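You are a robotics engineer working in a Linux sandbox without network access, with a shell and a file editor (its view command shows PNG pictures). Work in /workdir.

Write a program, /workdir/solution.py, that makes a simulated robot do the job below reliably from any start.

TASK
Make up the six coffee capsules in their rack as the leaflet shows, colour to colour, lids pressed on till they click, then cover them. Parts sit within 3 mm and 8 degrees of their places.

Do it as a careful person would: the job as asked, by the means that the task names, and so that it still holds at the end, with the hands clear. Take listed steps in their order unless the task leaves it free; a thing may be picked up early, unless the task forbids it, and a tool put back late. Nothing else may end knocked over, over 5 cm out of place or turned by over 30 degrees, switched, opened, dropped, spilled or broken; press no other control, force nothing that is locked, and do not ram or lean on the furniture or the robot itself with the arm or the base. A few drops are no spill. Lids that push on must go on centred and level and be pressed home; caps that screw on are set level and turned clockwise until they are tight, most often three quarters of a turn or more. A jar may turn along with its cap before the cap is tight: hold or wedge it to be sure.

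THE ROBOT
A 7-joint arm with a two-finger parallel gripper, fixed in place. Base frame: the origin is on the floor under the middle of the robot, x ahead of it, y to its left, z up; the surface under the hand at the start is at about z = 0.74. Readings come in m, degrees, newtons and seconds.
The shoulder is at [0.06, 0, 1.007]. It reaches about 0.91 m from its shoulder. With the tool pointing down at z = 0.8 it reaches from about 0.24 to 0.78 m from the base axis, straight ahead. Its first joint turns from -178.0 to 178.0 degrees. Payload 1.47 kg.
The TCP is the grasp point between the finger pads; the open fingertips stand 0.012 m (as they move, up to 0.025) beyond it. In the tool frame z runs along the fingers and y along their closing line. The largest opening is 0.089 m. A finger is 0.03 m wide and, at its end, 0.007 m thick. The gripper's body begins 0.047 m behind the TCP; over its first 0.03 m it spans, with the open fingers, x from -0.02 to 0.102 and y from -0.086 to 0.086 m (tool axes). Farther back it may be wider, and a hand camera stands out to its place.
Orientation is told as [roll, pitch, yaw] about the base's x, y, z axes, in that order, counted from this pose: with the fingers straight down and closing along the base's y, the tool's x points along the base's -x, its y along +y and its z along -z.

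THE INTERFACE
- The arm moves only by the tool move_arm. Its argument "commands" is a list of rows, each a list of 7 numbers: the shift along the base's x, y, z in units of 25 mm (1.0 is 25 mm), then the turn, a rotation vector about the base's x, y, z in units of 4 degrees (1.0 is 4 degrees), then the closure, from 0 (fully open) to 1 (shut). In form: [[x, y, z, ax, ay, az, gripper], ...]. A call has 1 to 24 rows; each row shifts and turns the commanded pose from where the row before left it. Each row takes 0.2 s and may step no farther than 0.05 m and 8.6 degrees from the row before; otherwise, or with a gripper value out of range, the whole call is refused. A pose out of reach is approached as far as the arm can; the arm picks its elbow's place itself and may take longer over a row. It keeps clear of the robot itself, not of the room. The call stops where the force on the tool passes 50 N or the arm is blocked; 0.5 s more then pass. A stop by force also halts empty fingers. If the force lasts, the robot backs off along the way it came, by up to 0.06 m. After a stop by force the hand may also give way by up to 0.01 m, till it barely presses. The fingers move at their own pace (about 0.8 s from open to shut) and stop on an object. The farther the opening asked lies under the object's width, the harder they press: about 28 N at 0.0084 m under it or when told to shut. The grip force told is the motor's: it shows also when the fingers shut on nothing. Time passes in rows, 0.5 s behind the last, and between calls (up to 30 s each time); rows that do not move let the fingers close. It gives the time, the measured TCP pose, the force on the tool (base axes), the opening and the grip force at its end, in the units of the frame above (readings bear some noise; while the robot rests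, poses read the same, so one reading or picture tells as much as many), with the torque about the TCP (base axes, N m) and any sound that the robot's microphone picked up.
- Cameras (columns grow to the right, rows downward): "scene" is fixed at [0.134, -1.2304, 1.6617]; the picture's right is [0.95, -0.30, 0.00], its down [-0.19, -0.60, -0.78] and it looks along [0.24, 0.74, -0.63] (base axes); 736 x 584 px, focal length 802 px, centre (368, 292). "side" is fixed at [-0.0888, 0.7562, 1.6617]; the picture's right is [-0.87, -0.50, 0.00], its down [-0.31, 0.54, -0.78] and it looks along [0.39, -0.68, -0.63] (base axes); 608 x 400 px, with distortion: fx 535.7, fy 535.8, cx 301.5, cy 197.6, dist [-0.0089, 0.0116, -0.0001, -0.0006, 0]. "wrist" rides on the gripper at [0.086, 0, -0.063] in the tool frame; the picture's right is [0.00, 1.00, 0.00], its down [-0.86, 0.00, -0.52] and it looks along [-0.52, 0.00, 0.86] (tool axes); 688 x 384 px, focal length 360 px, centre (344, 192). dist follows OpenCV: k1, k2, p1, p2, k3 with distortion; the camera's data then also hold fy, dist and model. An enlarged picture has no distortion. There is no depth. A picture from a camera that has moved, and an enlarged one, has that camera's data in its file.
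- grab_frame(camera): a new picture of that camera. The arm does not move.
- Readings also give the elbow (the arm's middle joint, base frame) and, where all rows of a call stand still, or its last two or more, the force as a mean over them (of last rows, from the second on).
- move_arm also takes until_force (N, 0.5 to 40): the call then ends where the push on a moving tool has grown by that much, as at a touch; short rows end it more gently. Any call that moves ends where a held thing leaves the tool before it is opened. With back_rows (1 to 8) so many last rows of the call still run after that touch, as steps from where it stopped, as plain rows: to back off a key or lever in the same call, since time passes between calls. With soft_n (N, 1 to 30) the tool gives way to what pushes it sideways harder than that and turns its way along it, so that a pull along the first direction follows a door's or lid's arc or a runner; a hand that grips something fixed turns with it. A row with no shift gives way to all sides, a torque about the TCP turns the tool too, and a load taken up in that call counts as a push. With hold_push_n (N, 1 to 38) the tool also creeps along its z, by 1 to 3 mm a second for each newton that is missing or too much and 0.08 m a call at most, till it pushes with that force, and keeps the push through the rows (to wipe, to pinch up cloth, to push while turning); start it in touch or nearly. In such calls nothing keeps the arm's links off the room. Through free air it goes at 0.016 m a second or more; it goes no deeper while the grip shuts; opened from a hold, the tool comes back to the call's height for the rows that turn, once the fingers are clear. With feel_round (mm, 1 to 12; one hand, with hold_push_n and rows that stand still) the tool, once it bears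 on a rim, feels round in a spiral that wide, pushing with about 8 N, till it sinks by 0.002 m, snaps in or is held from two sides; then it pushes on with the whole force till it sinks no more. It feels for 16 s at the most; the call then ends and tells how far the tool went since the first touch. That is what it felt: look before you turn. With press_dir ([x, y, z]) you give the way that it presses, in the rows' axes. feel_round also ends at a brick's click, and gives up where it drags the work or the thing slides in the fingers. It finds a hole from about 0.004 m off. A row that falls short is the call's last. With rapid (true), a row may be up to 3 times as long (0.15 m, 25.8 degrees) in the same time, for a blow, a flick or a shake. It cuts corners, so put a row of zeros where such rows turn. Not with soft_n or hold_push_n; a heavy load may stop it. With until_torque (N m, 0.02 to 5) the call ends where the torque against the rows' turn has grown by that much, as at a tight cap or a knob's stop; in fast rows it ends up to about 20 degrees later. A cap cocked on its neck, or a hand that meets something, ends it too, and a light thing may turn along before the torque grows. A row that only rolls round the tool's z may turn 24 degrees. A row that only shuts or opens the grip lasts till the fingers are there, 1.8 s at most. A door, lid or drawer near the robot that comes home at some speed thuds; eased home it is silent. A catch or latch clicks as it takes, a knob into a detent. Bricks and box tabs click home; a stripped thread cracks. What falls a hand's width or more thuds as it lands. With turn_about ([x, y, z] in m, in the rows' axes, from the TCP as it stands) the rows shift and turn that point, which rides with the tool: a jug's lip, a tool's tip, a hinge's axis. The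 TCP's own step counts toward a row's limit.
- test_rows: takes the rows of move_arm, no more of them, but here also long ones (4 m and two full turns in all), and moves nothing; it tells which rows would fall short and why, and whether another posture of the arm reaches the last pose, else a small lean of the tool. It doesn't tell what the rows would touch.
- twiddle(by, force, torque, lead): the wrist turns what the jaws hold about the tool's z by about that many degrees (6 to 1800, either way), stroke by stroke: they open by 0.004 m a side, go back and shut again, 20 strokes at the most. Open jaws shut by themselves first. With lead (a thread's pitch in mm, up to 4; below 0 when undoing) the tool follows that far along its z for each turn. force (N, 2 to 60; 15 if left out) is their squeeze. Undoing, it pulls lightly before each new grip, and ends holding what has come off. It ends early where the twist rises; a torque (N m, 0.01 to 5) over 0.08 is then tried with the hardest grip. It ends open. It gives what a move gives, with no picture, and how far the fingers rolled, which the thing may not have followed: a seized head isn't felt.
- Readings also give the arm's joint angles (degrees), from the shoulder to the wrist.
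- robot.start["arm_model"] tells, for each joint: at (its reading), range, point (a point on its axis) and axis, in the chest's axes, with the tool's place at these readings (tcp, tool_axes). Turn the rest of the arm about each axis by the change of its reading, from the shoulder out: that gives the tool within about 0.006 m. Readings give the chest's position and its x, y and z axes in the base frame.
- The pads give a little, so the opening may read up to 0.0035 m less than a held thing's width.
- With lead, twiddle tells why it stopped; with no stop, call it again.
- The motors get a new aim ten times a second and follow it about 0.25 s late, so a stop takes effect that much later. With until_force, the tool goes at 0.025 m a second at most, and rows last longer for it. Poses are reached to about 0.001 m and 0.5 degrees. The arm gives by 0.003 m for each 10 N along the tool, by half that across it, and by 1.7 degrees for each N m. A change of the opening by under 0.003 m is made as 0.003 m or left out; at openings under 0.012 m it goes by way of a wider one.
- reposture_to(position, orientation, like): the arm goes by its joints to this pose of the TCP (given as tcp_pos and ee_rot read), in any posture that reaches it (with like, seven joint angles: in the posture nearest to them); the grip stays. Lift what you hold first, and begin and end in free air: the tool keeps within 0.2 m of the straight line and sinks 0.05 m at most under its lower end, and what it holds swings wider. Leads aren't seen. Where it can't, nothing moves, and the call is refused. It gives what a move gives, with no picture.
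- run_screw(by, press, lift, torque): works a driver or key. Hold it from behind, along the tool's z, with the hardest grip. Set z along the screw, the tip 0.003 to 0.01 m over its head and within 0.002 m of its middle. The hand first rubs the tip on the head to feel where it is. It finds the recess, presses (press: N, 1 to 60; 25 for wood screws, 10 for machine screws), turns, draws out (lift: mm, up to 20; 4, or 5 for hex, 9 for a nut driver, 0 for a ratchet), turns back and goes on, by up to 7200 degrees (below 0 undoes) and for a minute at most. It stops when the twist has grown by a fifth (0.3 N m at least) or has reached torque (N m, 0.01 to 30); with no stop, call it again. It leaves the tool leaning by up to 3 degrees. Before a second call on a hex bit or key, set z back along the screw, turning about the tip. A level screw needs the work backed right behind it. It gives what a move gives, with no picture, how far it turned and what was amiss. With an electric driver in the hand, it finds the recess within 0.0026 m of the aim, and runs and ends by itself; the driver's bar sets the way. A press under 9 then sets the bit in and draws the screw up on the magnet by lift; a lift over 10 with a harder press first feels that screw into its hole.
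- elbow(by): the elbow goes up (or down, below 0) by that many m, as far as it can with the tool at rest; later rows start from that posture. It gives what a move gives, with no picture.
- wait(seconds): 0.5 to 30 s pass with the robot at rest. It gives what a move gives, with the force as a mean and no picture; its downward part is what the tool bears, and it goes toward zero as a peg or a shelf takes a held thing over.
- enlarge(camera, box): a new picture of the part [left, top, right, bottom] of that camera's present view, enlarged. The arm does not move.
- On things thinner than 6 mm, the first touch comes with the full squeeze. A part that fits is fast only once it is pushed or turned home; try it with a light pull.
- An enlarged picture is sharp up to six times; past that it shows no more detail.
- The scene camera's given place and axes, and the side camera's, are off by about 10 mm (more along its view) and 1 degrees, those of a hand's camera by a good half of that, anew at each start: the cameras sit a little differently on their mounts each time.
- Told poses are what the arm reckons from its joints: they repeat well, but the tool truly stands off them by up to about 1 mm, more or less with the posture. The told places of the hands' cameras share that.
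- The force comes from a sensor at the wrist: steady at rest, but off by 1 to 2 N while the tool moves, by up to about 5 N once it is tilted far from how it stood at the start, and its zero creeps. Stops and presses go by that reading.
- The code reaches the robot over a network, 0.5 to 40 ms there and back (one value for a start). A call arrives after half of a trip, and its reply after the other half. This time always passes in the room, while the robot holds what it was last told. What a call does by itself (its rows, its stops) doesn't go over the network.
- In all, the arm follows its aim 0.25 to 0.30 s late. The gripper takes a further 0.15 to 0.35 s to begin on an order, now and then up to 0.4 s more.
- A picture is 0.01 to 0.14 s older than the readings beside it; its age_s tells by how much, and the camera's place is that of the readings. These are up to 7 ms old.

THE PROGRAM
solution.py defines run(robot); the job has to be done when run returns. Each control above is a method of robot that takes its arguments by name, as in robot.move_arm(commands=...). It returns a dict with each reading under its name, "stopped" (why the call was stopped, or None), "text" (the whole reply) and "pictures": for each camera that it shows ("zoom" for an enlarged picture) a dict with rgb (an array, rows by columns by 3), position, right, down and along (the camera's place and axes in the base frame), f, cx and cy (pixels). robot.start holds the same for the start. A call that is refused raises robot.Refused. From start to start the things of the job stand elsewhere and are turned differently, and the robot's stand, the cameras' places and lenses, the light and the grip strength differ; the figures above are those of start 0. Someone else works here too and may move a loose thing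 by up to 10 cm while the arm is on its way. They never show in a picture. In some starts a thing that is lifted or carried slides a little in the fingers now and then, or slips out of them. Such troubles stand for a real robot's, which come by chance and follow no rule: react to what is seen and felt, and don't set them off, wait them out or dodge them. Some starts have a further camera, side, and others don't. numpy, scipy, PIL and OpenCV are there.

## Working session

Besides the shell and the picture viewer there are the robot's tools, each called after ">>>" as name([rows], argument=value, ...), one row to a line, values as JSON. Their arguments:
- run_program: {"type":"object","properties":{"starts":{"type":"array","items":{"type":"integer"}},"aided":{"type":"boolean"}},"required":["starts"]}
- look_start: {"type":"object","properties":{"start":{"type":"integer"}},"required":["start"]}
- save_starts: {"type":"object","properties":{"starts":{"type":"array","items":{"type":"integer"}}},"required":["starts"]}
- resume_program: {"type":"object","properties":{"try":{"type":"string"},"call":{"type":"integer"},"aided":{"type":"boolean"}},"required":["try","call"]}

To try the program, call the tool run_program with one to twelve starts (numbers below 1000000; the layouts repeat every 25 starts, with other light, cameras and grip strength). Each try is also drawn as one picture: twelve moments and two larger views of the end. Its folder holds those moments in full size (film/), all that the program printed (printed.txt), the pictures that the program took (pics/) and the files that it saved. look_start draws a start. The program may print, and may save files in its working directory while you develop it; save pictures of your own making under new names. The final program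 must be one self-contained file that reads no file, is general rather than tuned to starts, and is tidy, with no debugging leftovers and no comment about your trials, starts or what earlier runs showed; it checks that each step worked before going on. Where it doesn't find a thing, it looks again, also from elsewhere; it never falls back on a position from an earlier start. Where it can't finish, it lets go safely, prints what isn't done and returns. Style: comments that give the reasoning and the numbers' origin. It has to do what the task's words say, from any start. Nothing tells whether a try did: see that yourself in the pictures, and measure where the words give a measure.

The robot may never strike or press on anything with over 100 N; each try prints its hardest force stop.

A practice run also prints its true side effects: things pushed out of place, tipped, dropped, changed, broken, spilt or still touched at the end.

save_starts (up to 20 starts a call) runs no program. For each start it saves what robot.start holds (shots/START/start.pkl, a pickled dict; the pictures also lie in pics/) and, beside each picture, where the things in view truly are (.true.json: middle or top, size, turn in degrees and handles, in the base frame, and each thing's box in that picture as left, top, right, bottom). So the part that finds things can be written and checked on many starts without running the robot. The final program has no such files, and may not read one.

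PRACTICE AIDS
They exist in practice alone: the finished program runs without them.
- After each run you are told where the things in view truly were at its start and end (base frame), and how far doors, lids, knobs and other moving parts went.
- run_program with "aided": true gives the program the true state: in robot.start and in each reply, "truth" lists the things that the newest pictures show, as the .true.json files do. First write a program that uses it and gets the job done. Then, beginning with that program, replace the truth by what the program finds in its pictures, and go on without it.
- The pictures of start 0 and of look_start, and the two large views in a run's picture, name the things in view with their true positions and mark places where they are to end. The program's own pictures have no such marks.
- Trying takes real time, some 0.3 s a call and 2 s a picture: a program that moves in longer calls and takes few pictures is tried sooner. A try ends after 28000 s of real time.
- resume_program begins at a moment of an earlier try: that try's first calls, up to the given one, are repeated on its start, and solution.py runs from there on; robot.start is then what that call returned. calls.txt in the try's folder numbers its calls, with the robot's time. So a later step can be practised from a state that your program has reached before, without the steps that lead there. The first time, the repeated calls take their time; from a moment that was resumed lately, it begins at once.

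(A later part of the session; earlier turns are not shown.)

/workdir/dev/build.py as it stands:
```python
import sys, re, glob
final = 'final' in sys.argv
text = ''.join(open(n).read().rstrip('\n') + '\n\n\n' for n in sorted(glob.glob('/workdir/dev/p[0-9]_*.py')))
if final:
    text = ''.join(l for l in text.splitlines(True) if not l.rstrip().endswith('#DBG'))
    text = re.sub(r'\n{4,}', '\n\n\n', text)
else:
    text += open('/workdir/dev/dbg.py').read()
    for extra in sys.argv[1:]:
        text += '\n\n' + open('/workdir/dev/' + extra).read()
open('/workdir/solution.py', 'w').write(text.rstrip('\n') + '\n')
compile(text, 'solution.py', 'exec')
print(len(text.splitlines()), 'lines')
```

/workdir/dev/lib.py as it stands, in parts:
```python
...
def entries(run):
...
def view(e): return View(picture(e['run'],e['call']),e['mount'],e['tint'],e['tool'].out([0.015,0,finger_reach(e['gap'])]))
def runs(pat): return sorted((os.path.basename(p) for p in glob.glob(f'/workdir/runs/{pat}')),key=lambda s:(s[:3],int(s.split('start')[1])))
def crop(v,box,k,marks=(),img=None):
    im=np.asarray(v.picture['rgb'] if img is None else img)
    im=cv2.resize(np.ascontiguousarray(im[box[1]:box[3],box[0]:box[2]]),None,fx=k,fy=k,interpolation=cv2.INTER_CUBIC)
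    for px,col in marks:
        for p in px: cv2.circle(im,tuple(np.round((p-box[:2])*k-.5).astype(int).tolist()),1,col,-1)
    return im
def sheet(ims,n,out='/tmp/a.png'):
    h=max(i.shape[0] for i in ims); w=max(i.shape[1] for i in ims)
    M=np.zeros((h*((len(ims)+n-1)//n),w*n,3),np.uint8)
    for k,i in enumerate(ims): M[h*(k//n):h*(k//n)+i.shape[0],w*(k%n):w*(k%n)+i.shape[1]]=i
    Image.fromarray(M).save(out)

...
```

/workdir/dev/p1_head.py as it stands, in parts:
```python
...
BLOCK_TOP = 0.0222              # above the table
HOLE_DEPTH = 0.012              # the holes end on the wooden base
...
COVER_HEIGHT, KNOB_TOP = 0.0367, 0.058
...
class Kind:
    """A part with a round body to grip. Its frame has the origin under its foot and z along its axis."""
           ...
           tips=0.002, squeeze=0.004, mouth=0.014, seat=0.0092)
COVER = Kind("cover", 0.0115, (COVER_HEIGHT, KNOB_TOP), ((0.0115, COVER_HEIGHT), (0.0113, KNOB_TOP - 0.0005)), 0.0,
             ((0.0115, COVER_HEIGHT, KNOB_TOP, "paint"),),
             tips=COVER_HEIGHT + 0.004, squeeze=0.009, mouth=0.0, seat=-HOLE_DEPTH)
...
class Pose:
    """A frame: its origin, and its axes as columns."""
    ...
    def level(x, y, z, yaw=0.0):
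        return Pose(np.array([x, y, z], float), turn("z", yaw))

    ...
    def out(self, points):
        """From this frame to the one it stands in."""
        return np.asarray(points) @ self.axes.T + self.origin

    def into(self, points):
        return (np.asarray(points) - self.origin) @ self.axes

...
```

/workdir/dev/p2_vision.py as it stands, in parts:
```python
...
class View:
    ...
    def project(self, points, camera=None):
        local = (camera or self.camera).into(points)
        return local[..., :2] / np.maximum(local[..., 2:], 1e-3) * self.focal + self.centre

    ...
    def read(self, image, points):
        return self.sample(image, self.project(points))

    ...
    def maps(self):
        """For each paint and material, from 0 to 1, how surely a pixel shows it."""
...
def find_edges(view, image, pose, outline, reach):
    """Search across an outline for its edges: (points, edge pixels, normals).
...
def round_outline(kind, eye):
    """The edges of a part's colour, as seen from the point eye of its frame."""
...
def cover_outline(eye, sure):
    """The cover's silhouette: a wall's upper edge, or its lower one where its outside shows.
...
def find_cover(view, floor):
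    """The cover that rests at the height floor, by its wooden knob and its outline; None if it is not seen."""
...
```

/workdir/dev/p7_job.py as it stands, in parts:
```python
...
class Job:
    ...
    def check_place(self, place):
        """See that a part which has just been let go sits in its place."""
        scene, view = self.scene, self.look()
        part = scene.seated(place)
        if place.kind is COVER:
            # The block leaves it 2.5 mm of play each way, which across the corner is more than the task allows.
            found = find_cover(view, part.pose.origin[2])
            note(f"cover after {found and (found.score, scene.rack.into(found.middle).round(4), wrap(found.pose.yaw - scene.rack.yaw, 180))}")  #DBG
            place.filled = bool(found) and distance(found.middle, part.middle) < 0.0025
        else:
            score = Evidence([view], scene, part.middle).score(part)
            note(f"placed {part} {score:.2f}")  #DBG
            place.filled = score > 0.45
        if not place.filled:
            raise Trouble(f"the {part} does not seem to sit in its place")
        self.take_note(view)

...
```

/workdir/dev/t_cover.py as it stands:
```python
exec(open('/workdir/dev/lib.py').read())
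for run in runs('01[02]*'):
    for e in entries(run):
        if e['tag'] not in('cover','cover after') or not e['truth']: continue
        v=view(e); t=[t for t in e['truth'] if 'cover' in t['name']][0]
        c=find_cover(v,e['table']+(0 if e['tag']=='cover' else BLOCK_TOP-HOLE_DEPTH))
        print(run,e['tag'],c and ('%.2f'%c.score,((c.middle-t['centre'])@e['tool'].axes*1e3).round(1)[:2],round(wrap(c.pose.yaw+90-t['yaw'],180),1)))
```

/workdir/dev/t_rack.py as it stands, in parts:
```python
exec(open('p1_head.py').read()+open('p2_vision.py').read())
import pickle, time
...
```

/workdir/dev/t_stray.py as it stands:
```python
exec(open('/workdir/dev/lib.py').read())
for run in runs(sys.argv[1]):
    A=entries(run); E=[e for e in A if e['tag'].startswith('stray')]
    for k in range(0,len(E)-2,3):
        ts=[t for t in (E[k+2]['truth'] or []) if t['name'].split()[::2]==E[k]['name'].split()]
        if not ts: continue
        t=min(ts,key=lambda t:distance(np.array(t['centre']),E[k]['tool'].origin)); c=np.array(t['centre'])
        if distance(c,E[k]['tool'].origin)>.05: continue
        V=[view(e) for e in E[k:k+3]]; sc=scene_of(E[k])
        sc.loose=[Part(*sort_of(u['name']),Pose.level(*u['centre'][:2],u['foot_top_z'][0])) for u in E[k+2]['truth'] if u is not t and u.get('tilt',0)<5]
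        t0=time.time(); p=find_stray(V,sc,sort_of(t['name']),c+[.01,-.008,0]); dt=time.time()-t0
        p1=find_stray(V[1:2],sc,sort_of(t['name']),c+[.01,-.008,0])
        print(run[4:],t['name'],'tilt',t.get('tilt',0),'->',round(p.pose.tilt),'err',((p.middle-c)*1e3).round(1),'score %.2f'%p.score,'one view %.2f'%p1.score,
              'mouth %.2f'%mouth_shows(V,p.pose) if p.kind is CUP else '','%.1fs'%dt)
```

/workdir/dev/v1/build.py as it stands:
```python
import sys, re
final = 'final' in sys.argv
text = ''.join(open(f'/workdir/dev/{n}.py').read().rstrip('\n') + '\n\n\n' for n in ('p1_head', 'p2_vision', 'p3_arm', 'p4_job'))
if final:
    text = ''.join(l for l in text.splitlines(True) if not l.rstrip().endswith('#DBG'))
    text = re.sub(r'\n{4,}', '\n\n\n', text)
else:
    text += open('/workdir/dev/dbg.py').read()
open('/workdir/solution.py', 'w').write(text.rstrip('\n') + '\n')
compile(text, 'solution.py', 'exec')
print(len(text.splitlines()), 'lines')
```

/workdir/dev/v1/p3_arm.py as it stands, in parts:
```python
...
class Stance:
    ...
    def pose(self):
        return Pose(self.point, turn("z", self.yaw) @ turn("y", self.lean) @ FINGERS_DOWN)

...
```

View /tmp/a.png

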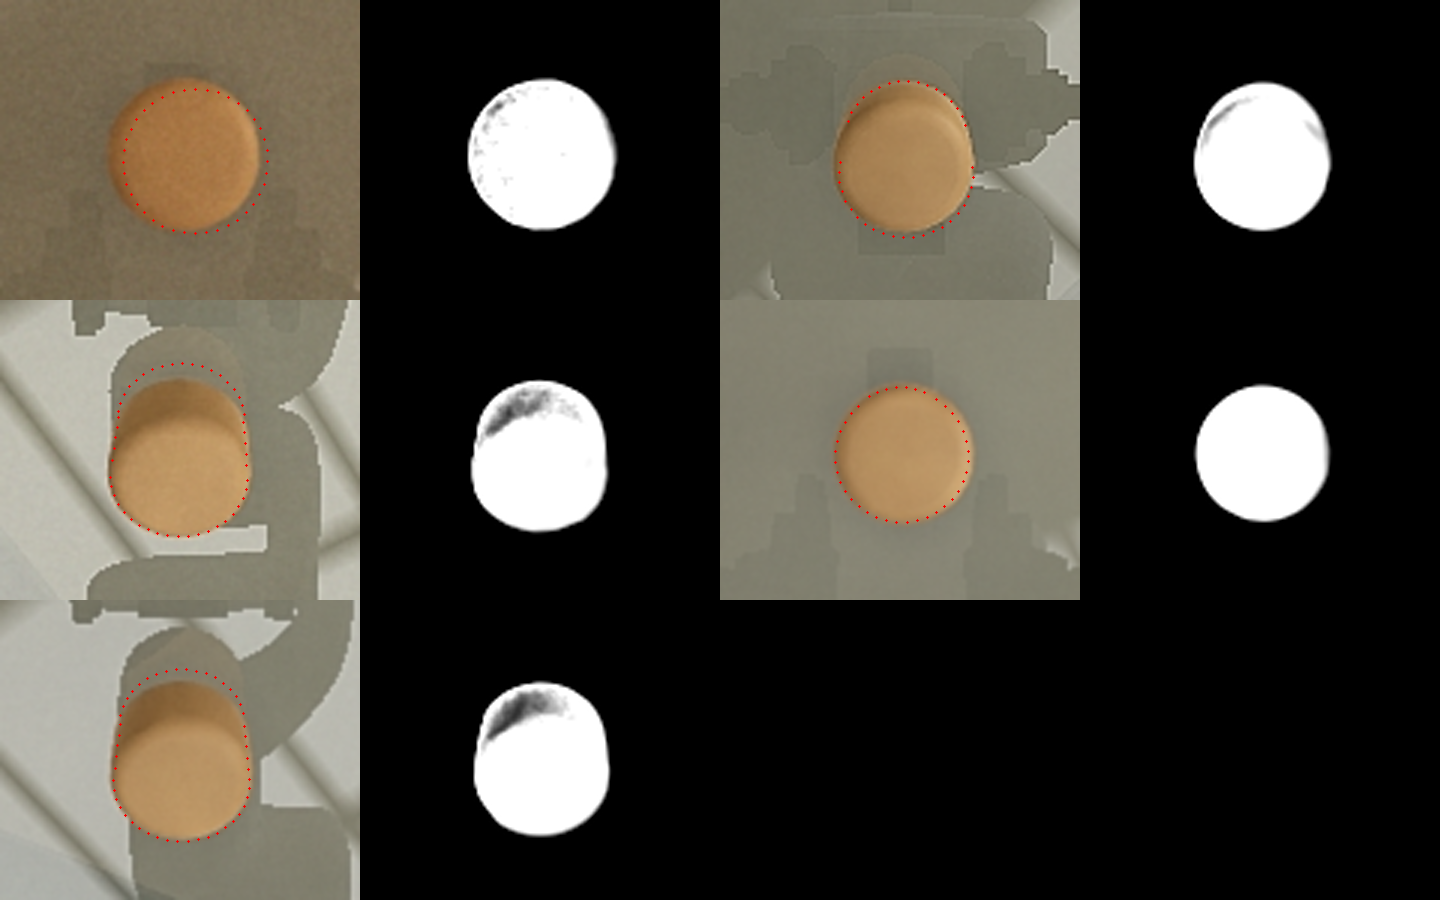

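```bash
cd /workdir/dev && cat > t_cov2.py <<'E'
exec(open('/workdir/dev/lib.py').read())
ims=[]
for run in runs('01[02]*'):
    for e in entries(run):
        if e['tag'] not in('cover',) or not e['truth']: continue
        v=view(e); t=[t for t in e['truth'] if 'cover' in t['name']][0]
        c=find_cover(v,e['table'])
        box=np.array([0,0,688,384])
        true=Pose.level(*t['centre'][:2],e['table'],t['yaw']+90)
        print(run,true.into(v.camera.origin).round(3),true.into(c.pose.origin).round(4), t)
        o=cover_outline(true.into(v.camera.origin),False)
        o2=cover_outline(c.pose.into(v.camera.origin),True)
        ims.append(crop(v,box,1,[(v.project(true.out(o.points)),(255,0,0)),(v.project(c.pose.out(o2.points)),(0,0,255))]))
        ims.append(crop(v,box,1,[],img=np.dstack([(v.maps['clear']*255).astype(np.uint8)]*3)))
sheet(ims[:8],2)
E
python3 t_cov2.py
```

```text
010_start2 [-0.009 -0.002  0.226] [-0.002  -0.0012  0.    ] {'name': 'clear cover', 'centre': [0.7, -0.476, 0.769], 'size': [0.201, 0.125, 0.058], 'yaw': 76.0, 'tilt': 0, 'foot_top_z': [0.74, 0.798]}
012_start0 [-0.037  0.039  0.232] [-0.0014  0.0005  0.    ] {'name': 'clear cover', 'centre': [0.536, -0.569, 0.769], 'size': [0.201, 0.125, 0.058], 'yaw': 87.0, 'tilt': 0, 'foot_top_z': [0.74, 0.798]}
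012_start1 [0.048 0.074 0.212] [-0.0001 -0.0004  0.    ] {'name': 'clear cover', 'centre': [0.537, -0.283, 0.769], 'size': [0.201, 0.125, 0.058], 'yaw': 179.0, 'tilt': 0, 'foot_top_z': [0.74, 0.798]}
012_start4 [ 0.014 -0.003  0.241] [ 0.0004 -0.0002  0.    ] {'name': 'clear cover', 'centre': [0.812, 0.272, 0.769], 'size': [0.201, 0.125, 0.058], 'yaw': -52.0, 'tilt': 0, 'foot_top_z': [0.74, 0.798]}
012_start5 [0.082 0.039 0.213] [0.0004 0.0003 0.    ] {'name': 'clear cover', 'centre': [0.74, 0.095, 0.769], 'size': [0.201, 0.125, 0.058], 'yaw': -108.0, 'tilt': 0, 'foot_top_z': [0.74, 0.798]}
```

View /tmp/a.png

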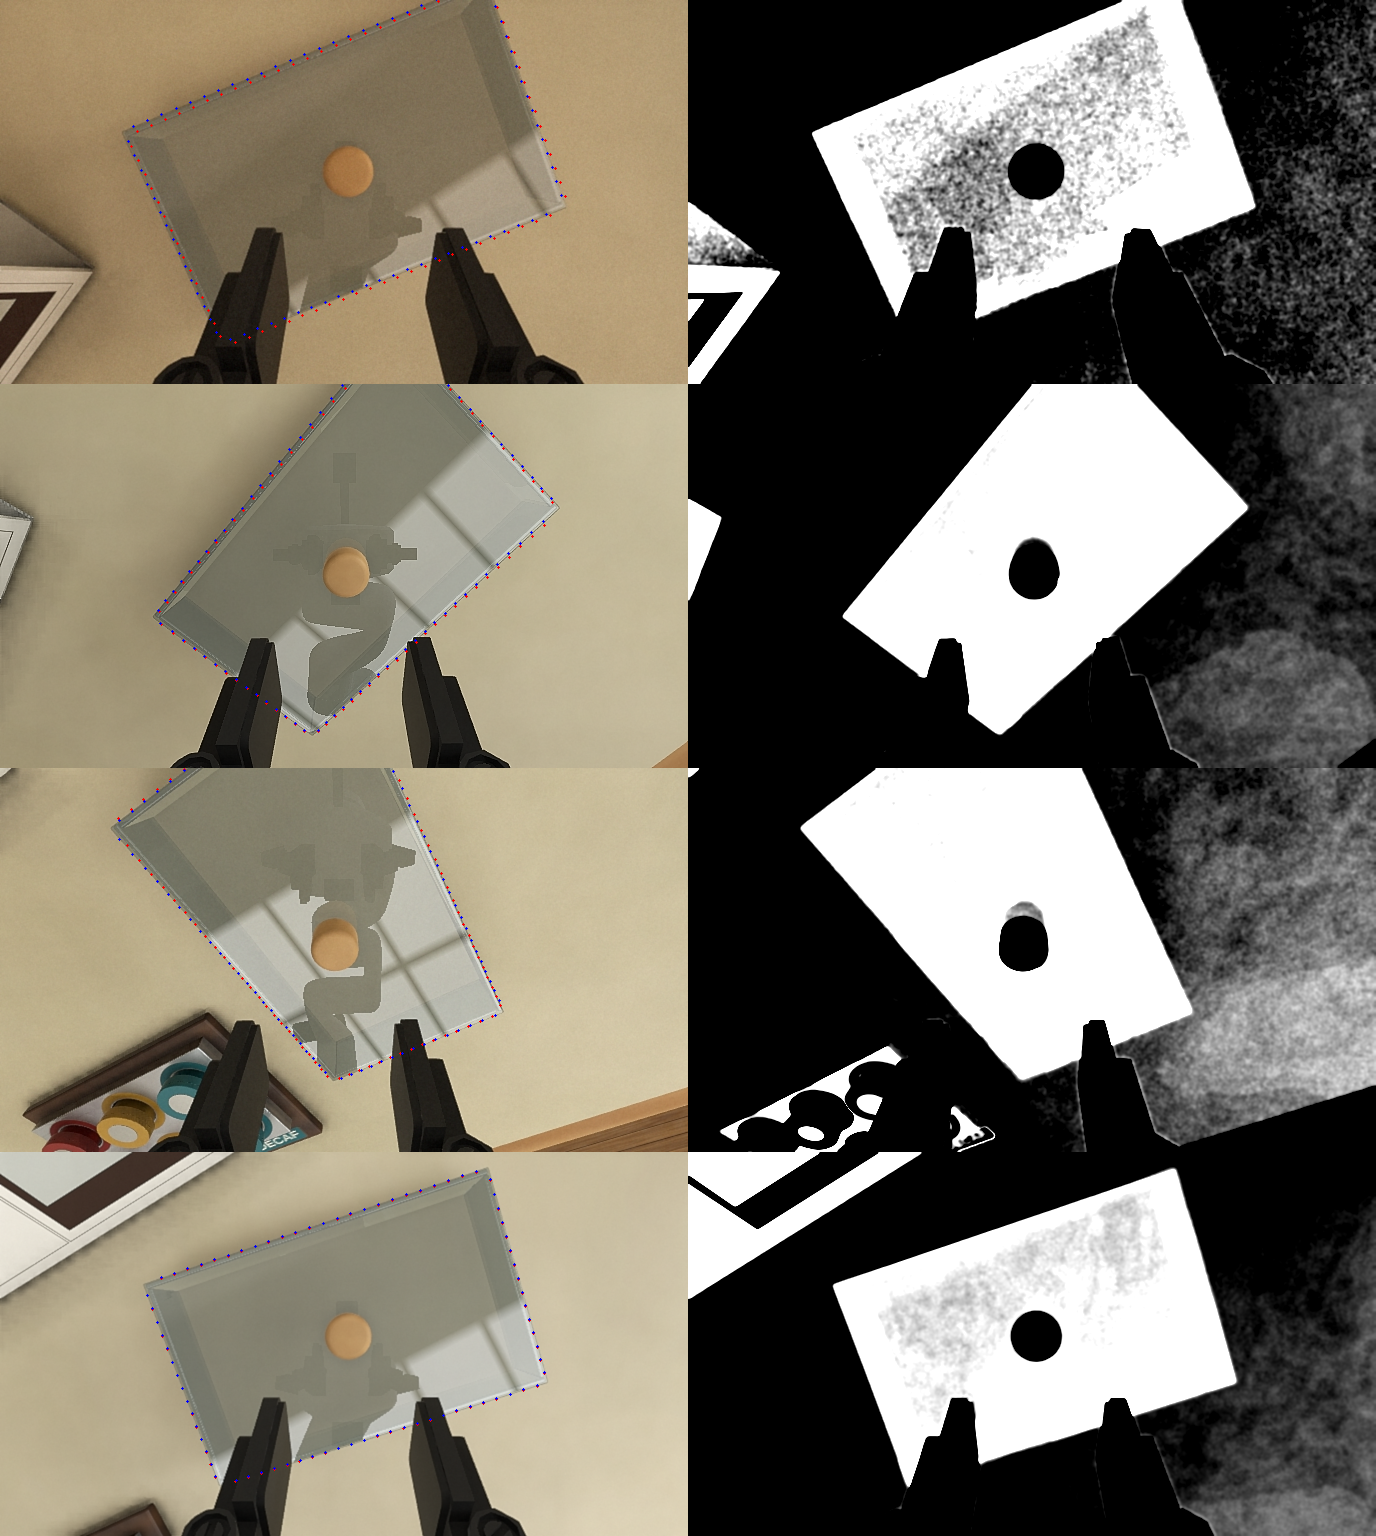

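```bash
cd /workdir/dev && sed -i 's/((c.middle-t\[.centre.\])@e\[.tool.\].axes\*1e3).round(1)\[:2\]/((c.middle-t["centre"])*1e3).round(1)[:2]/' t_cover.py && python3 t_cover.py && cat > t_knob.py <<'E'
exec(open('/workdir/dev/lib.py').read())
D=[]
for run in runs('01[02]*'):
    for e in entries(run):
        if 'cover' not in e['tag']: continue
        print(run,e['tag'],e['gap'])
        if e['tag'] not in('cover','cover after'): continue
        v=view(e); c=find_cover(v,e['table']+(0 if e['tag']=='cover' else BLOCK_TOP-HOLE_DEPTH))
        if not c: continue
        o=round_outline(COVER,c.pose.into(v.camera.origin))
        D.append((v,c.pose,*find_edges(v,v.maps['wood'],c.pose,o,0.003)))
def mis(s):
    r=[]
    for v,pose,p,ed,n in D:
        low=p[:,2]<COVER_HEIGHT+1e-4; top=p[:,2]>0.057
        q=p.copy(); u=p[:,:2]/np.hypot(*p[:,:2].T)[:,None]
        q[:,:2]=u*np.where(top,s[1],s[0])[:,None]; q[low,2]=s[2]; q[top,2]=s[3]
        r.append(((v.project(pose.out(q))-ed)*n).sum(1))
    return np.concatenate(r+[[(s[3]-0.057)/0.001]])
f=least_squares(mis,[.0115,.0113,.0367,.0575],loss='soft_l1',f_scale=.5,x_scale=1e-3); print(f.x,np.median(abs(f.fun)))
E
python3 t_knob.py; python3 t_stray.py '014*'
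```

```text
010_start2 cover ('1.00', array([2.2, 0.7]), -0.5)
010_start2 cover after ('1.00', array([ 1.5, -0.1]), 0.0)
012_start0 cover ('1.00', array([ 1.4, -0.6]), 0.3)
012_start0 cover after ('1.00', array([0.9, 0.2]), 0.2)
012_start1 cover ('1.00', array([-0.4,  0.1]), 0.5)
012_start1 cover after ('1.00', array([ 1.3, -0.1]), 0.1)
012_start4 cover ('1.00', array([0.4, 0.1]), 0.0)
012_start4 cover after ('1.00', array([1.1, 0.2]), 0.2)
012_start5 cover ('1.00', array([0.5, 0.2]), -0.2)
010_start2 cover 0.0432
010_start2 cover held 0.0241
010_start2 cover hover 0.0241
010_start2 cover after 0.0319
012_start0 cover 0.0437
012_start0 cover held 0.0238
012_start0 cover hover 0.0238
012_start0 cover after 0.032
012_start1 cover 0.0432
012_start1 cover held 0.0236
012_start1 cover hover 0.0236
012_start1 cover after 0.032
012_start4 cover 0.0424
012_start4 cover held 0.0239
012_start4 cover hover 0.0239
012_start4 cover after 0.0319
012_start5 cover 0.0428
012_start5 cover held 0.0236
012_start5 cover hover 0.0236
012_start5 cover hover 0.0236
012_start5 cover hover 0.0236
[0.01178019 0.01184507 0.04358898 0.0563361 ] 0.363585587655892
start0 red coffee pad tilt 90 -> 90 err [ 1.4 -0.5 -1. ] score 0.94 one view 0.87  1.4s
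start0 red capsule lid tilt 35 -> 34 err [ 0.5  0.  -0.9] score 0.88 one view 0.49  1.8s
start0 red capsule cup tilt 90 -> 90 err [ 0.6 -0.4 -1.2] score 0.90 one view 0.95 mouth 0.07 1.1s
start0 gold coffee pad tilt 90 -> 88 err [ 1.7 -0.3 -0.5] score 1.00 one view 0.82  1.3s
start1 red coffee pad tilt 180 -> 0 err [ 0.5 -0.   0.1] score 0.74 one view 0.37  1.3s
start7 red coffee pad tilt 0 -> 2 err [ 0.5  1.  -1.4] score 0.89 one view 0.54  1.4s
start7 red capsule lid tilt 0 -> 3 err [ 0.5  0.3 -0.8] score 0.85 one view 0.74  1.7s
start7 gold capsule cup tilt 0 -> 2 err [ 0.  -0.3 -0.3] score 0.92 one view 0.89 mouth 0.85 1.1s
start7 teal coffee pad tilt 90 -> 89 err [ 0.8  0.1 -0.5] score 0.75 one view 0.60  1.1s
start7 gold capsule lid tilt 34 -> 35 err [-0.   0.7  0.6] score 0.85 one view 0.87  1.8s
start7 teal coffee pad tilt 180 -> 3 err [ 0.2 -0.3 -0.6] score 0.72 one view 0.73  1.4s
start8 teal capsule cup tilt 0 -> 5 err [ 0.  -1.  -0.8] score 0.83 one view 0.79 mouth 1.02 1.2s
start8 teal coffee pad tilt 180 -> 1 err [ 0.4 -0.1 -1.2] score 0.63 one view 0.60  1.2s
start8 gold coffee pad tilt 30 -> 30 err [ 0.4 -0.6 -0.2] score 0.91 one view 0.33  1.3s
start8 red capsule cup tilt 0 -> 1 err [-0.1 -0.3 -0.3] score 0.87 one view 0.88 mouth 1.05 1.1s
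```

```bash
cd /workdir/dev && python3 - <<'E'
s=open('p1_head.py').read()
s=s.replace('''COVER = Kind("cover", 0.0115, (COVER_HEIGHT, KNOB_TOP), ((0.0115, COVER_HEIGHT), (0.0113, KNOB_TOP - 0.0005)), 0.0,
             ((0.0115, COVER_HEIGHT, KNOB_TOP, "paint"),),''','''COVER = Kind("cover", 0.012, (COVER_HEIGHT, KNOB_TOP), ((0.0118, 0.0435), (0.0118, 0.0565)), 0.0,
             ((0.012, 0.0425, KNOB_TOP, "paint"),),''')
open('p1_head.py','w').write(s)
s=open('p7_job.py').read()
s=s.replace("place.filled = score > 0.45","place.filled = score > 0.2")
open('p7_job.py','w').write(s)
E
python3 t_cover.py; python3 build.py
```

```text
010_start2 cover ('1.00', array([2. , 0.9]), -0.7)
010_start2 cover after ('1.00', array([ 1.3, -0.2]), 0.0)
012_start0 cover ('1.00', array([ 1.3, -0.8]), 0.3)
012_start0 cover after ('1.00', array([ 0.9, -0.1]), 0.2)
012_start1 cover ('1.00', array([-0.3,  0.1]), 0.5)
012_start1 cover after ('1.00', array([1.2, 0.2]), 0.0)
012_start4 cover ('1.00', array([ 0.5, -0.1]), 0.0)
012_start4 cover after ('1.00', array([ 1., -0.]), 0.3)
012_start5 cover ('1.00', array([0.5, 0.2]), -0.3)
1817 lines
```

>>> run_program(starts=[0], aided=true)

```text
start 0: the program ran to its end; ended at 554 s after 453 calls; force stops 0; side effects: none; picture: runs/015_start0/film.png
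truly, at the start (base frame, m): red capsule cup middle [0.425, 0.173, 0.753], turned 86.0 degrees; red coffee pad middle [0.322, 0.054, 0.749], turned 12.0 degrees; red capsule cup middle [0.569, -0.007, 0.753], turned 32.0 degrees; red coffee pad middle [0.628, 0.064, 0.749], turned -147.0 degrees; gold capsule cup middle [0.438, 0.031, 0.753], turned -86.0 degrees; gold coffee pad middle [0.227, -0.245, 0.749], turned 164.0 degrees; gold capsule cup middle [0.287, -0.09, 0.753], turned -67.0 degrees; gold coffee pad middle [0.356, 0.109, 0.749], turned -95.0 degrees; teal capsule cup middle [0.503, 0.159, 0.753], turned -46.0 degrees; teal coffee pad middle [0.397, 0.275, 0.749], turned -163.0 degrees; teal capsule cup middle [0.593, -0.192, 0.753], turned 50.0 degrees; teal coffee pad middle [0.377, -0.012, 0.749], turned -59.0 degrees; clear cover middle [0.536, -0.569, 0.769], turned 87.0 degrees; red capsule lid middle [0.431, -0.394, 0.745], turned 23.0 degrees; red capsule lid middle [0.306, -0.398, 0.745], turned 90.0 degrees; gold capsule lid middle [0.308, -0.487, 0.745], turned -178.0 degrees
truly, at the end (base frame, m): red capsule cup middle [0.475, -0.134, 0.763], turned 43.0 degrees; red coffee pad middle [0.474, -0.133, 0.763], turned -17.0 degrees; red capsule cup middle [0.414, -0.134, 0.763], turned 36.0 degrees; red coffee pad middle [0.414, -0.133, 0.763], turned -171.0 degrees; gold capsule cup middle [0.416, -0.201, 0.763], turned -128.0 degrees; gold capsule cup middle [0.475, -0.2, 0.763], turned -70.0 degrees; gold coffee pad middle [0.416, -0.201, 0.763], turned -151.0 degrees; teal capsule cup middle [0.476, -0.266, 0.763], turned -97.0 degrees; teal coffee pad middle [0.414, -0.265, 0.763], turned 122.0 degrees; teal capsule cup middle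 [0.414, -0.266, 0.763], turned 37.0 degrees; teal coffee pad middle [0.476, -0.266, 0.763], turned -89.0 degrees; clear cover middle [0.445, -0.2, 0.779], turned 90.0 degrees; red capsule lid middle [0.414, -0.134, 0.775], turned 53.0 degrees; red capsule lid middle [0.475, -0.134, 0.775], turned 130.0 degrees; gold capsule lid middle [0.475, -0.2, 0.775], turned -140.0 degrees; gold capsule lid middle [0.416, -0.201, 0.775], turned 52.0 degrees
Setback: the arm stopped on its way (stopped in row 4: the held thing left the tool; the commanded pose is now the measured one).
Setback: the fingers missed the gold cup.
Setback: the arm stopped on its way (stopped in row 4: the held thing left the tool; the commanded pose is now the measured one).
Done.
```

```bash
cd /workdir/runs/015_start0 && cut -c1-170 dev.txt | head -230
```

```text
[4] rack score 0.99
[26] cal (8, np.float64(0.2410591174158298)) top 0.7620 rack [ 0.4463 -0.2003  0.762 ] 0.12 mount [ 3.2 -4.3 -6.7  4.9 -4.6  6.9] tint [171.6     160.66    129.73999]
[41] survey leaflet 0.81 19 red pad 0.65, teal pad 0.67, gold pad 0.81, gold pad 0.67, gold cup 0.77, red lid 0.86, teal lid 0.82, gold lid 0.88, teal lid 0.85, cover 0.8
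[41] == take gold cup True
[41]    stance [-22.014, 0.245, 0.78, 180.0, 0.0] cost 0.0 room 0.051
[44] saw gold cup (0.96, array([ 0.2881, -0.0909,  0.7528])) mouth 0.35
[44]    stance [-21.716, 0.246, 0.78, 180.0, 0.0] cost 0.0 room 0.050
[48]    truth pick: off [ 1.3 -0.4  0.2] tilt 0
[48] load 0.79 shift [0.2 0.  0. ] yaw 0.0
[49] TROUBLE the arm stopped on its way (stopped in row 4: the held thing left the tool; the commanded pose is now the measured one) (tool in rack [-158.  110.   86.])
[49] == search gold cup
[49]    stance [-21.789, 0.252, 0.93, 180.0, 0.0] cost 0.0 room 0.111
[52] == take gold cup True
[52]    stance [-21.769, 0.253, 0.78, 180.0, 0.0] cost 0.0 room 0.042
[54] saw gold cup (0.95, array([ 0.2952, -0.0938,  0.7528])) mouth 0.35
[54]    stance [-21.743, 0.253, 0.78, 180.0, 0.0] cost 0.0 room 0.043
[58]    truth pick: off [1.4 0.  0.2] tilt 0
[58] load 0.81 shift [-0. -0.  0.] yaw 0.0
[59]    stance [-25.683, 0.462, 0.847, 180.0, 0.0] cost 0.0 room 0.060
[59] track 17 room 0.046
[61]    truth insert: off [ 1.1  0.7 -0.4] tilt 0
[61] load 0.58 shift [ 0.   0.  -0.5] yaw 0.0
[61] rack 0.72 [0.3 0.3 0. ] -0.02
[63] touch gold cup short 10.1 of 12.0
[64] eased gold cup short -0.6 force [-1.   0.7  5.7]
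[68] placed gold cup 0.80
[68] == take gold cup True
[68]    stance [4.358, 0.38, 0.78, 180.0, 0.0] cost 0.0 room 0.036
[71] saw gold cup (0.94, array([0.439 , 0.0309, 0.7528])) mouth 0.35
[71]    stance [4.661, 0.38, 0.78, 180.0, 0.0] cost 0.0 room 0.038
[76] TROUBLE the fingers missed the gold cup (tool in rack [ -8. 231.  98.])
[76] == search gold cup
[76]    stance [4.661, 0.387, 0.923, 180.0, 0.0] cost 0.0 room 0.146
[79] == take red cup True
[79]    stance [25.28, 0.405, 0.78, 180.0, 0.0] cost 0.0 room 0.034
[82] saw red cup (0.86, array([0.4263, 0.1734, 0.7528])) mouth 0.35
[82]    stance [25.338, 0.405, 0.78, 180.0, 0.0] cost 0.0 room 0.034
[86]    truth pick: off [0.9 1.  0.2] tilt 0
[86] load 0.85 shift [0.1 0.  0. ] yaw 0.0
[87]    stance [-17.819, 0.438, 0.848, 180.0, -0.3] cost 0.0 room 0.050
[87] track 12 room 0.046
[89]    truth insert: off [0.6 0.7 0.1] tilt 0
[89] load 0.73 shift [ 0.   0.  -0.4] yaw 0.0
[89] rack 0.88 [-0.2  0.   0. ] 0.02
[91] touch red cup short 10.5 of 12.0
[92] eased red cup short -0.4 force [-0.3  0.2  3.9]
[96] placed red cup 0.86
[96] == take gold cup True
[96]    stance [9.215, 0.434, 0.78, 180.0, 0.0] cost 0.0 room 0.033
[99] saw gold cup (0.93, array([0.4884, 0.0692, 0.7528])) mouth 0.35
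[99]    stance [9.173, 0.434, 0.78, 180.0, 0.0] cost 0.0 room 0.033
[103]    truth pick: off [1.5 0.6 0.2] tilt 0
[103] load 0.75 shift [ 0.6 -0.   0. ] yaw 0.0
[104]    stance [-29.305, 0.409, 0.848, 180.01, -0.4] cost 0.0 room 0.051
[104] track 16 room 0.042
[106]    truth insert: off [0.4 0.4 0.6] tilt 0
[106] load 0.63 shift [0.  0.  0.1] yaw 0.0
[106] rack 0.97 [-0.5 -0.2  0. ] 0.21
[108] touch gold cup short -0.1 of 12.0
[112] placed gold cup 0.79
[112] == take teal cup True
[112]    stance [19.686, 0.472, 0.78, 180.0, 0.0] cost 0.0 room 0.091
[115] saw teal cup (0.86, array([0.504 , 0.1592, 0.7528])) mouth 0.35
[115]    stance [19.719, 0.472, 0.78, 180.0, 0.0] cost 0.0 room 0.090
[119]    truth pick: off [1.  0.1 0.2] tilt 0
[119] load 0.81 shift [ 0.1 -0.   0. ] yaw 0.0
[120]    stance [-32.576, 0.494, 0.848, 180.008, 0.0] cost 0.0 room 0.050
[120] track 20 room 0.044
[122]    truth insert: off [1.2 0.4 0. ] tilt 0
[122] load 0.69 shift [ 0.   0.  -0.1] yaw 0.0
[122] rack 0.66 [0.5 0.1 0. ] -0.24
[124] touch teal cup short -0.2 of 12.0
[128] placed teal cup 0.83
[128] == take red cup True
[128]    stance [-0.708, 0.511, 0.78, 180.0, 0.0] cost 0.0 room 0.021
[131] saw red cup (0.84, array([ 0.5706, -0.0064,  0.7528])) mouth 0.35
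[131]    stance [-0.717, 0.511, 0.78, 180.0, 0.0] cost 0.0 room 0.022
[135]    truth pick: off [1.6 1.  0.2] tilt 0
[135] load 0.83 shift [0.2 0.  0. ] yaw 0.0
[136] TROUBLE the arm stopped on its way (stopped in row 4: the held thing left the tool; the commanded pose is now the measured one) (tool in rack [124. 194.  86.])
[136] == search red cup
[136]    stance [-0.701, 0.517, 0.93, 180.0, 0.0] cost 0.0 room 0.076
[139] == take red cup True
[139]    stance [-0.368, 0.508, 0.78, 180.0, 0.0] cost 0.0 room 0.026
[142] saw red cup (0.85, array([ 0.5671, -0.0035,  0.7528])) mouth 0.35
[142]    stance [-0.396, 0.507, 0.78, 180.0, 0.0] cost 0.0 room 0.026
[146]    truth pick: off [1.1 0.  0.2] tilt 0
[146] load 0.87 shift [-0. -0.  0.] yaw 0.0
[147]    stance [-20.625, 0.38, 0.848, 180.007, 0.1] cost 0.0 room 0.050
[147] track 9 room 0.042
[149]    truth insert: off [ 0.8 -0.1  0.4] tilt 0
[149] load 0.62 shift [ 0.   0.  -0.2] yaw 0.0
[149] rack 1.00 [-0.  -0.4  0. ] 0.07
[151] touch red cup short 0.2 of 12.0
[155] placed red cup 0.83
[155] == take teal cup True
[155]    stance [-19.75, 0.568, 0.78, 180.0, 0.0] cost 0.0 room 0.015
[158] saw teal cup (0.87, array([ 0.594 , -0.1918,  0.7528])) mouth 0.35
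[158]    stance [-19.755, 0.567, 0.78, 180.0, 0.0] cost 0.0 room 0.016
[162]    truth pick: off [0.9 0.9 0.2] tilt 0
[162] load 0.87 shift [0.3 0.  0. ] yaw 0.0
[163]    stance [-36.774, 0.446, 0.848, 180.0, -0.1] cost 0.0 room 0.050
[163] track 13 room 0.039
[165]    truth insert: off [ 0.4  0.2 -0.1] tilt 0
[165] load 0.69 shift [ 0.   0.  -0.1] yaw 0.0
[165] rack 0.97 [-0.3  0.1  0. ] -0.01
[167] touch teal cup short 8.6 of 12.0
[168] eased teal cup short 5.1 force [0.2 0.  0.1]
[170]    truth insert: off [0.2 0.  0.3] tilt 6
[170] load 0.63 shift [ 0.   0.  -0.2] yaw 0.0
[170] rack 0.97 [-0.1  0.1  0. ] -0.02
[172] touch teal cup short 7.1 of 12.0
[173] eased teal cup short 0.2 force [-0.9 -0.2  5.1]
[177] placed teal cup 0.86
[177] == take red pad True
[177]    stance [11.515, 0.268, 0.776, 180.0, 0.0] cost 0.0 room 0.021
[180] saw red pad (0.91, array([0.323 , 0.0543, 0.7493])) mouth -0.06
[180]    stance [11.665, 0.269, 0.776, 180.0, 0.0] cost 0.0 room 0.021
[184]    truth pick: off [1.1 0.7 0.7] tilt 0
[184] load 0.97 shift [-0.1 -0.   0. ] yaw 0.0
[185]    stance [-17.873, 0.437, 0.844, 179.991, -0.3] cost 0.0 room 0.042
[185] track 11 room 0.032
[187]    truth insert: off [ 1.7  0.7 -0.1] tilt 0
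[187] load 0.89 shift [0. 0. 0.] yaw 0.0
[187] rack 0.94 [0.5 0.3 0. ] 0.00
[189] touch red pad short -0.8 of 8.8
[193] placed red pad 0.62
[193] == take gold pad True
[193]    stance [-55.614, 0.298, 0.776, 180.0, 0.0] cost 0.0 room 0.034
[196] saw gold pad (0.92, array([ 0.2279, -0.2461,  0.7493])) mouth 0.16
[196]    stance [-55.694, 0.298, 0.776, 180.0, 0.0] cost 0.0 room 0.034
[200]    truth pick: off [1.4 0.6 0.7] tilt 0
[200] load 0.89 shift [0.2 0.  0. ] yaw 0.0
[201]    stance [-25.632, 0.463, 0.844, 179.996, -0.3] cost 0.0 room 0.042
[201] track 21 room 0.032
[203]    truth insert: off [0.3 0.5 0.1] tilt 0
[203] load 0.88 shift [ 0.   0.  -0.2] yaw 0.0
[203] rack 0.84 [-0.2 -0.4  0. ] -0.03
[205] touch gold pad short -0.6 of 9.3
[209] placed gold pad 0.68
[209] == take gold pad True
[209]    stance [20.132, 0.316, 0.776, 180.0, 0.0] cost 0.0 room 0.062
[212] saw gold pad (0.91, array([0.3568, 0.1091, 0.7493])) mouth -0.25
[212]    stance [20.189, 0.316, 0.776, 180.0, 0.0] cost 0.0 room 0.062
[216]    truth pick: off [1.2 0.7 0.7] tilt 0
[216] load 0.73 shift [-0.1  0.   0. ] yaw 0.0
[217]    stance [-29.34, 0.41, 0.844, 179.988, -0.4] cost 0.0 room 0.042
[217] track 15 room 0.032
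[219]    truth insert: off [ 1.  -0.2  0.3] tilt 1
[219] load 0.84 shift [0.  0.  0.4] yaw 0.0
[219] rack 0.96 [-0.   0.3  0. ] 0.04
[221] touch gold pad short 1.2 of 8.9
[225] placed gold pad 0.51
[225] == take teal pad True
[225]    stance [-2.007, 0.318, 0.776, 180.0, 0.0] cost 0.0 room 0.049
[228] saw teal pad (0.92, array([ 0.3783, -0.012 ,  0.7493])) mouth 0.14
[228]    stance [-2.15, 0.319, 0.776, 180.0, 0.0] cost 0.0 room 0.049
[232]    truth pick: off [1.3 0.6 0.7] tilt 0
[232] load 0.93 shift [ 0. -0.  0.] yaw 0.0
[233]    stance [-32.553, 0.494, 0.845, 179.994, -0.2] cost 0.0 room 0.043
[233] track 17 room 0.032
[235]    truth insert: off [1.6 0.5 0.5] tilt 0
[235] load 0.91 shift [0.  0.  0.2] yaw 0.0
[235] rack 0.68 [-0.2 -0.4  0. ] 0.01
[237] touch teal pad short -0.4 of 9.6
[241] placed teal pad 0.53
[241] == take teal pad True
[241]    stance [39.172, 0.436, 0.776, 180.0, 0.0] cost 0.0 room 0.239
[244] saw teal pad (0.91, array([0.3977, 0.2759, 0.7493])) mouth 0.15
[244]    stance [39.247, 0.436, 0.776, 180.0, 0.0] cost 0.0 room 0.239
[248]    truth pick: off [1.1 0.4 0.7] tilt 0
[248] load 0.96 shift [0.2 0.  0. ] yaw 0.0
[249]    stance [-36.789, 0.445, 0.844, 179.991, -0.3] cost 0.0 room 0.042
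[249] track 31 room 0.032
[252]    truth insert: off [0.8 0.4 0.6] tilt 0
[252] load 0.92 shift [ 0.   0.  -0.2] yaw 0.0
[252] rack 0.96 [-0.2  0.2  0. ] -0.01
[254] touch teal pad short 0.1 of 9.4
[258] placed teal pad 0.78
[258] == take red pad True
[258]    stance [6.404, 0.573, 0.776, 180.0, 0.0] cost 0.0 room 0.048
[261] saw red pad (0.91, array([0.6293, 0.0642, 0.7493])) mouth -0.07
[261]    stance [6.433, 0.573, 0.776, 180.0, 0.0] cost 0.0 room 0.048
[265]    truth pick: off [1.3 0.3 0.7] tilt 0
[265] load 0.96 shift [-0.1 -0.   0. ] yaw 0.0
[266]    stance [-20.681, 0.38, 0.844, 179.992, -0.5] cost 0.0 room 0.042
[266] track 12 room 0.032
[268]    truth insert: off [1.1 0.2 0. ] tilt 0
[268] load 0.97 shift [0.  0.  0.8] yaw 0.0
[268] rack 0.99 [0.2 0.1 0. ] 0.00
[270] touch red pad short -0.2 of 8.0
[274] placed red pad 0.65
[274] == take teal lid True
[274]    stance [-41.25, 0.333, 0.766, 180.0, 0.0] cost 0.0 room 0.012
[277] saw teal lid (0.95, array([ 0.3105, -0.2194,  0.7448])) mouth 0.26
[277]    stance [-41.217, 0.333, 0.766, 180.0, 0.0] cost 0.0 room 0.011
[281] load 0.85 shift [ 0.6 -0.   0. ] yaw 0.0
[282]    stance [-32.588, 0.494, 0.835, 179.997, -0.4] cost 0.0 room 0.035
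[282] track 12 room 0.032
[284] load 0.86 shift [ 0.  0. -0.] yaw 0.0
[284] rack 0.63 [ 0.3 -0.2  0. ] 0.01
[286] touch teal lid short -0.2 of 4.8
[290] placed teal lid 0.81
[298] press first -0.2 last -1.7 push [-3.8  3.1 14.5] True
[300] == take red lid True
[300]    stance [-58.193, 0.47, 0.766, 180.0, 0.0] cost 0.0 room 0.042
[303] saw red lid (0.99, array([ 0.307 , -0.3988,  0.7448])) mouth 0.1
[303]    stance [-58.22, 0.469, 0.766, 180.0, 0.0] cost 0.0 room 0.043
[307]    truth pick: off [0.3 0.5 0.2] tilt 0
[307] load 0.64 shift [-0.1 -0.   0. ] yaw 0.0
[308]    stance [-17.882, 0.437, 0.834, 180.001, -0.3] cost 0.0 room 0.034
[308] track 22 room 0.032
[310]    truth insert: off [ 1.2  0.8 -0. ] tilt 0
[310] load 0.82 shift [ 0.   0.  -0.4] yaw 0.0
[310] rack 0.83 [0.3 0.6 0. ] -0.02
[312] touch red lid short -0.2 of 4.8
[316] placed red lid 0.87
[325] press first -0.1 last -1.9 push [-4.8  1.5 19.3] True
[327] == take red lid True
[327]    stance [-46.652, 0.542, 0.766, 180.0, 0.0] cost 0.0 room 0.030
[330] saw red lid (0.97, array([ 0.4323, -0.3947,  0.7448])) mouth 0.07
[330]    stance [-46.675, 0.543, 0.766, 180.0, 0.0] cost 0.0 room 0.030
[334]    truth pick: off [1.4 0.4 0.2] tilt 0
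[334] load 0.85 shift [ 0.3 -0.   0. ] yaw 0.0
[335]    stance [-20.577, 0.381, 0.834, 179.997, 0.2] cost 0.0 room 0.035
[335] track 16 room 0.032
[337]    truth insert: off [1.3 0.5 0.2] tilt 0
[337] load 0.81 shift [0.  0.  0.3] yaw 0.0
[337] rack 1.00 [-0.3 -0.2  0. ] -0.01
[339] touch red lid short 0.3 of 4.8
```

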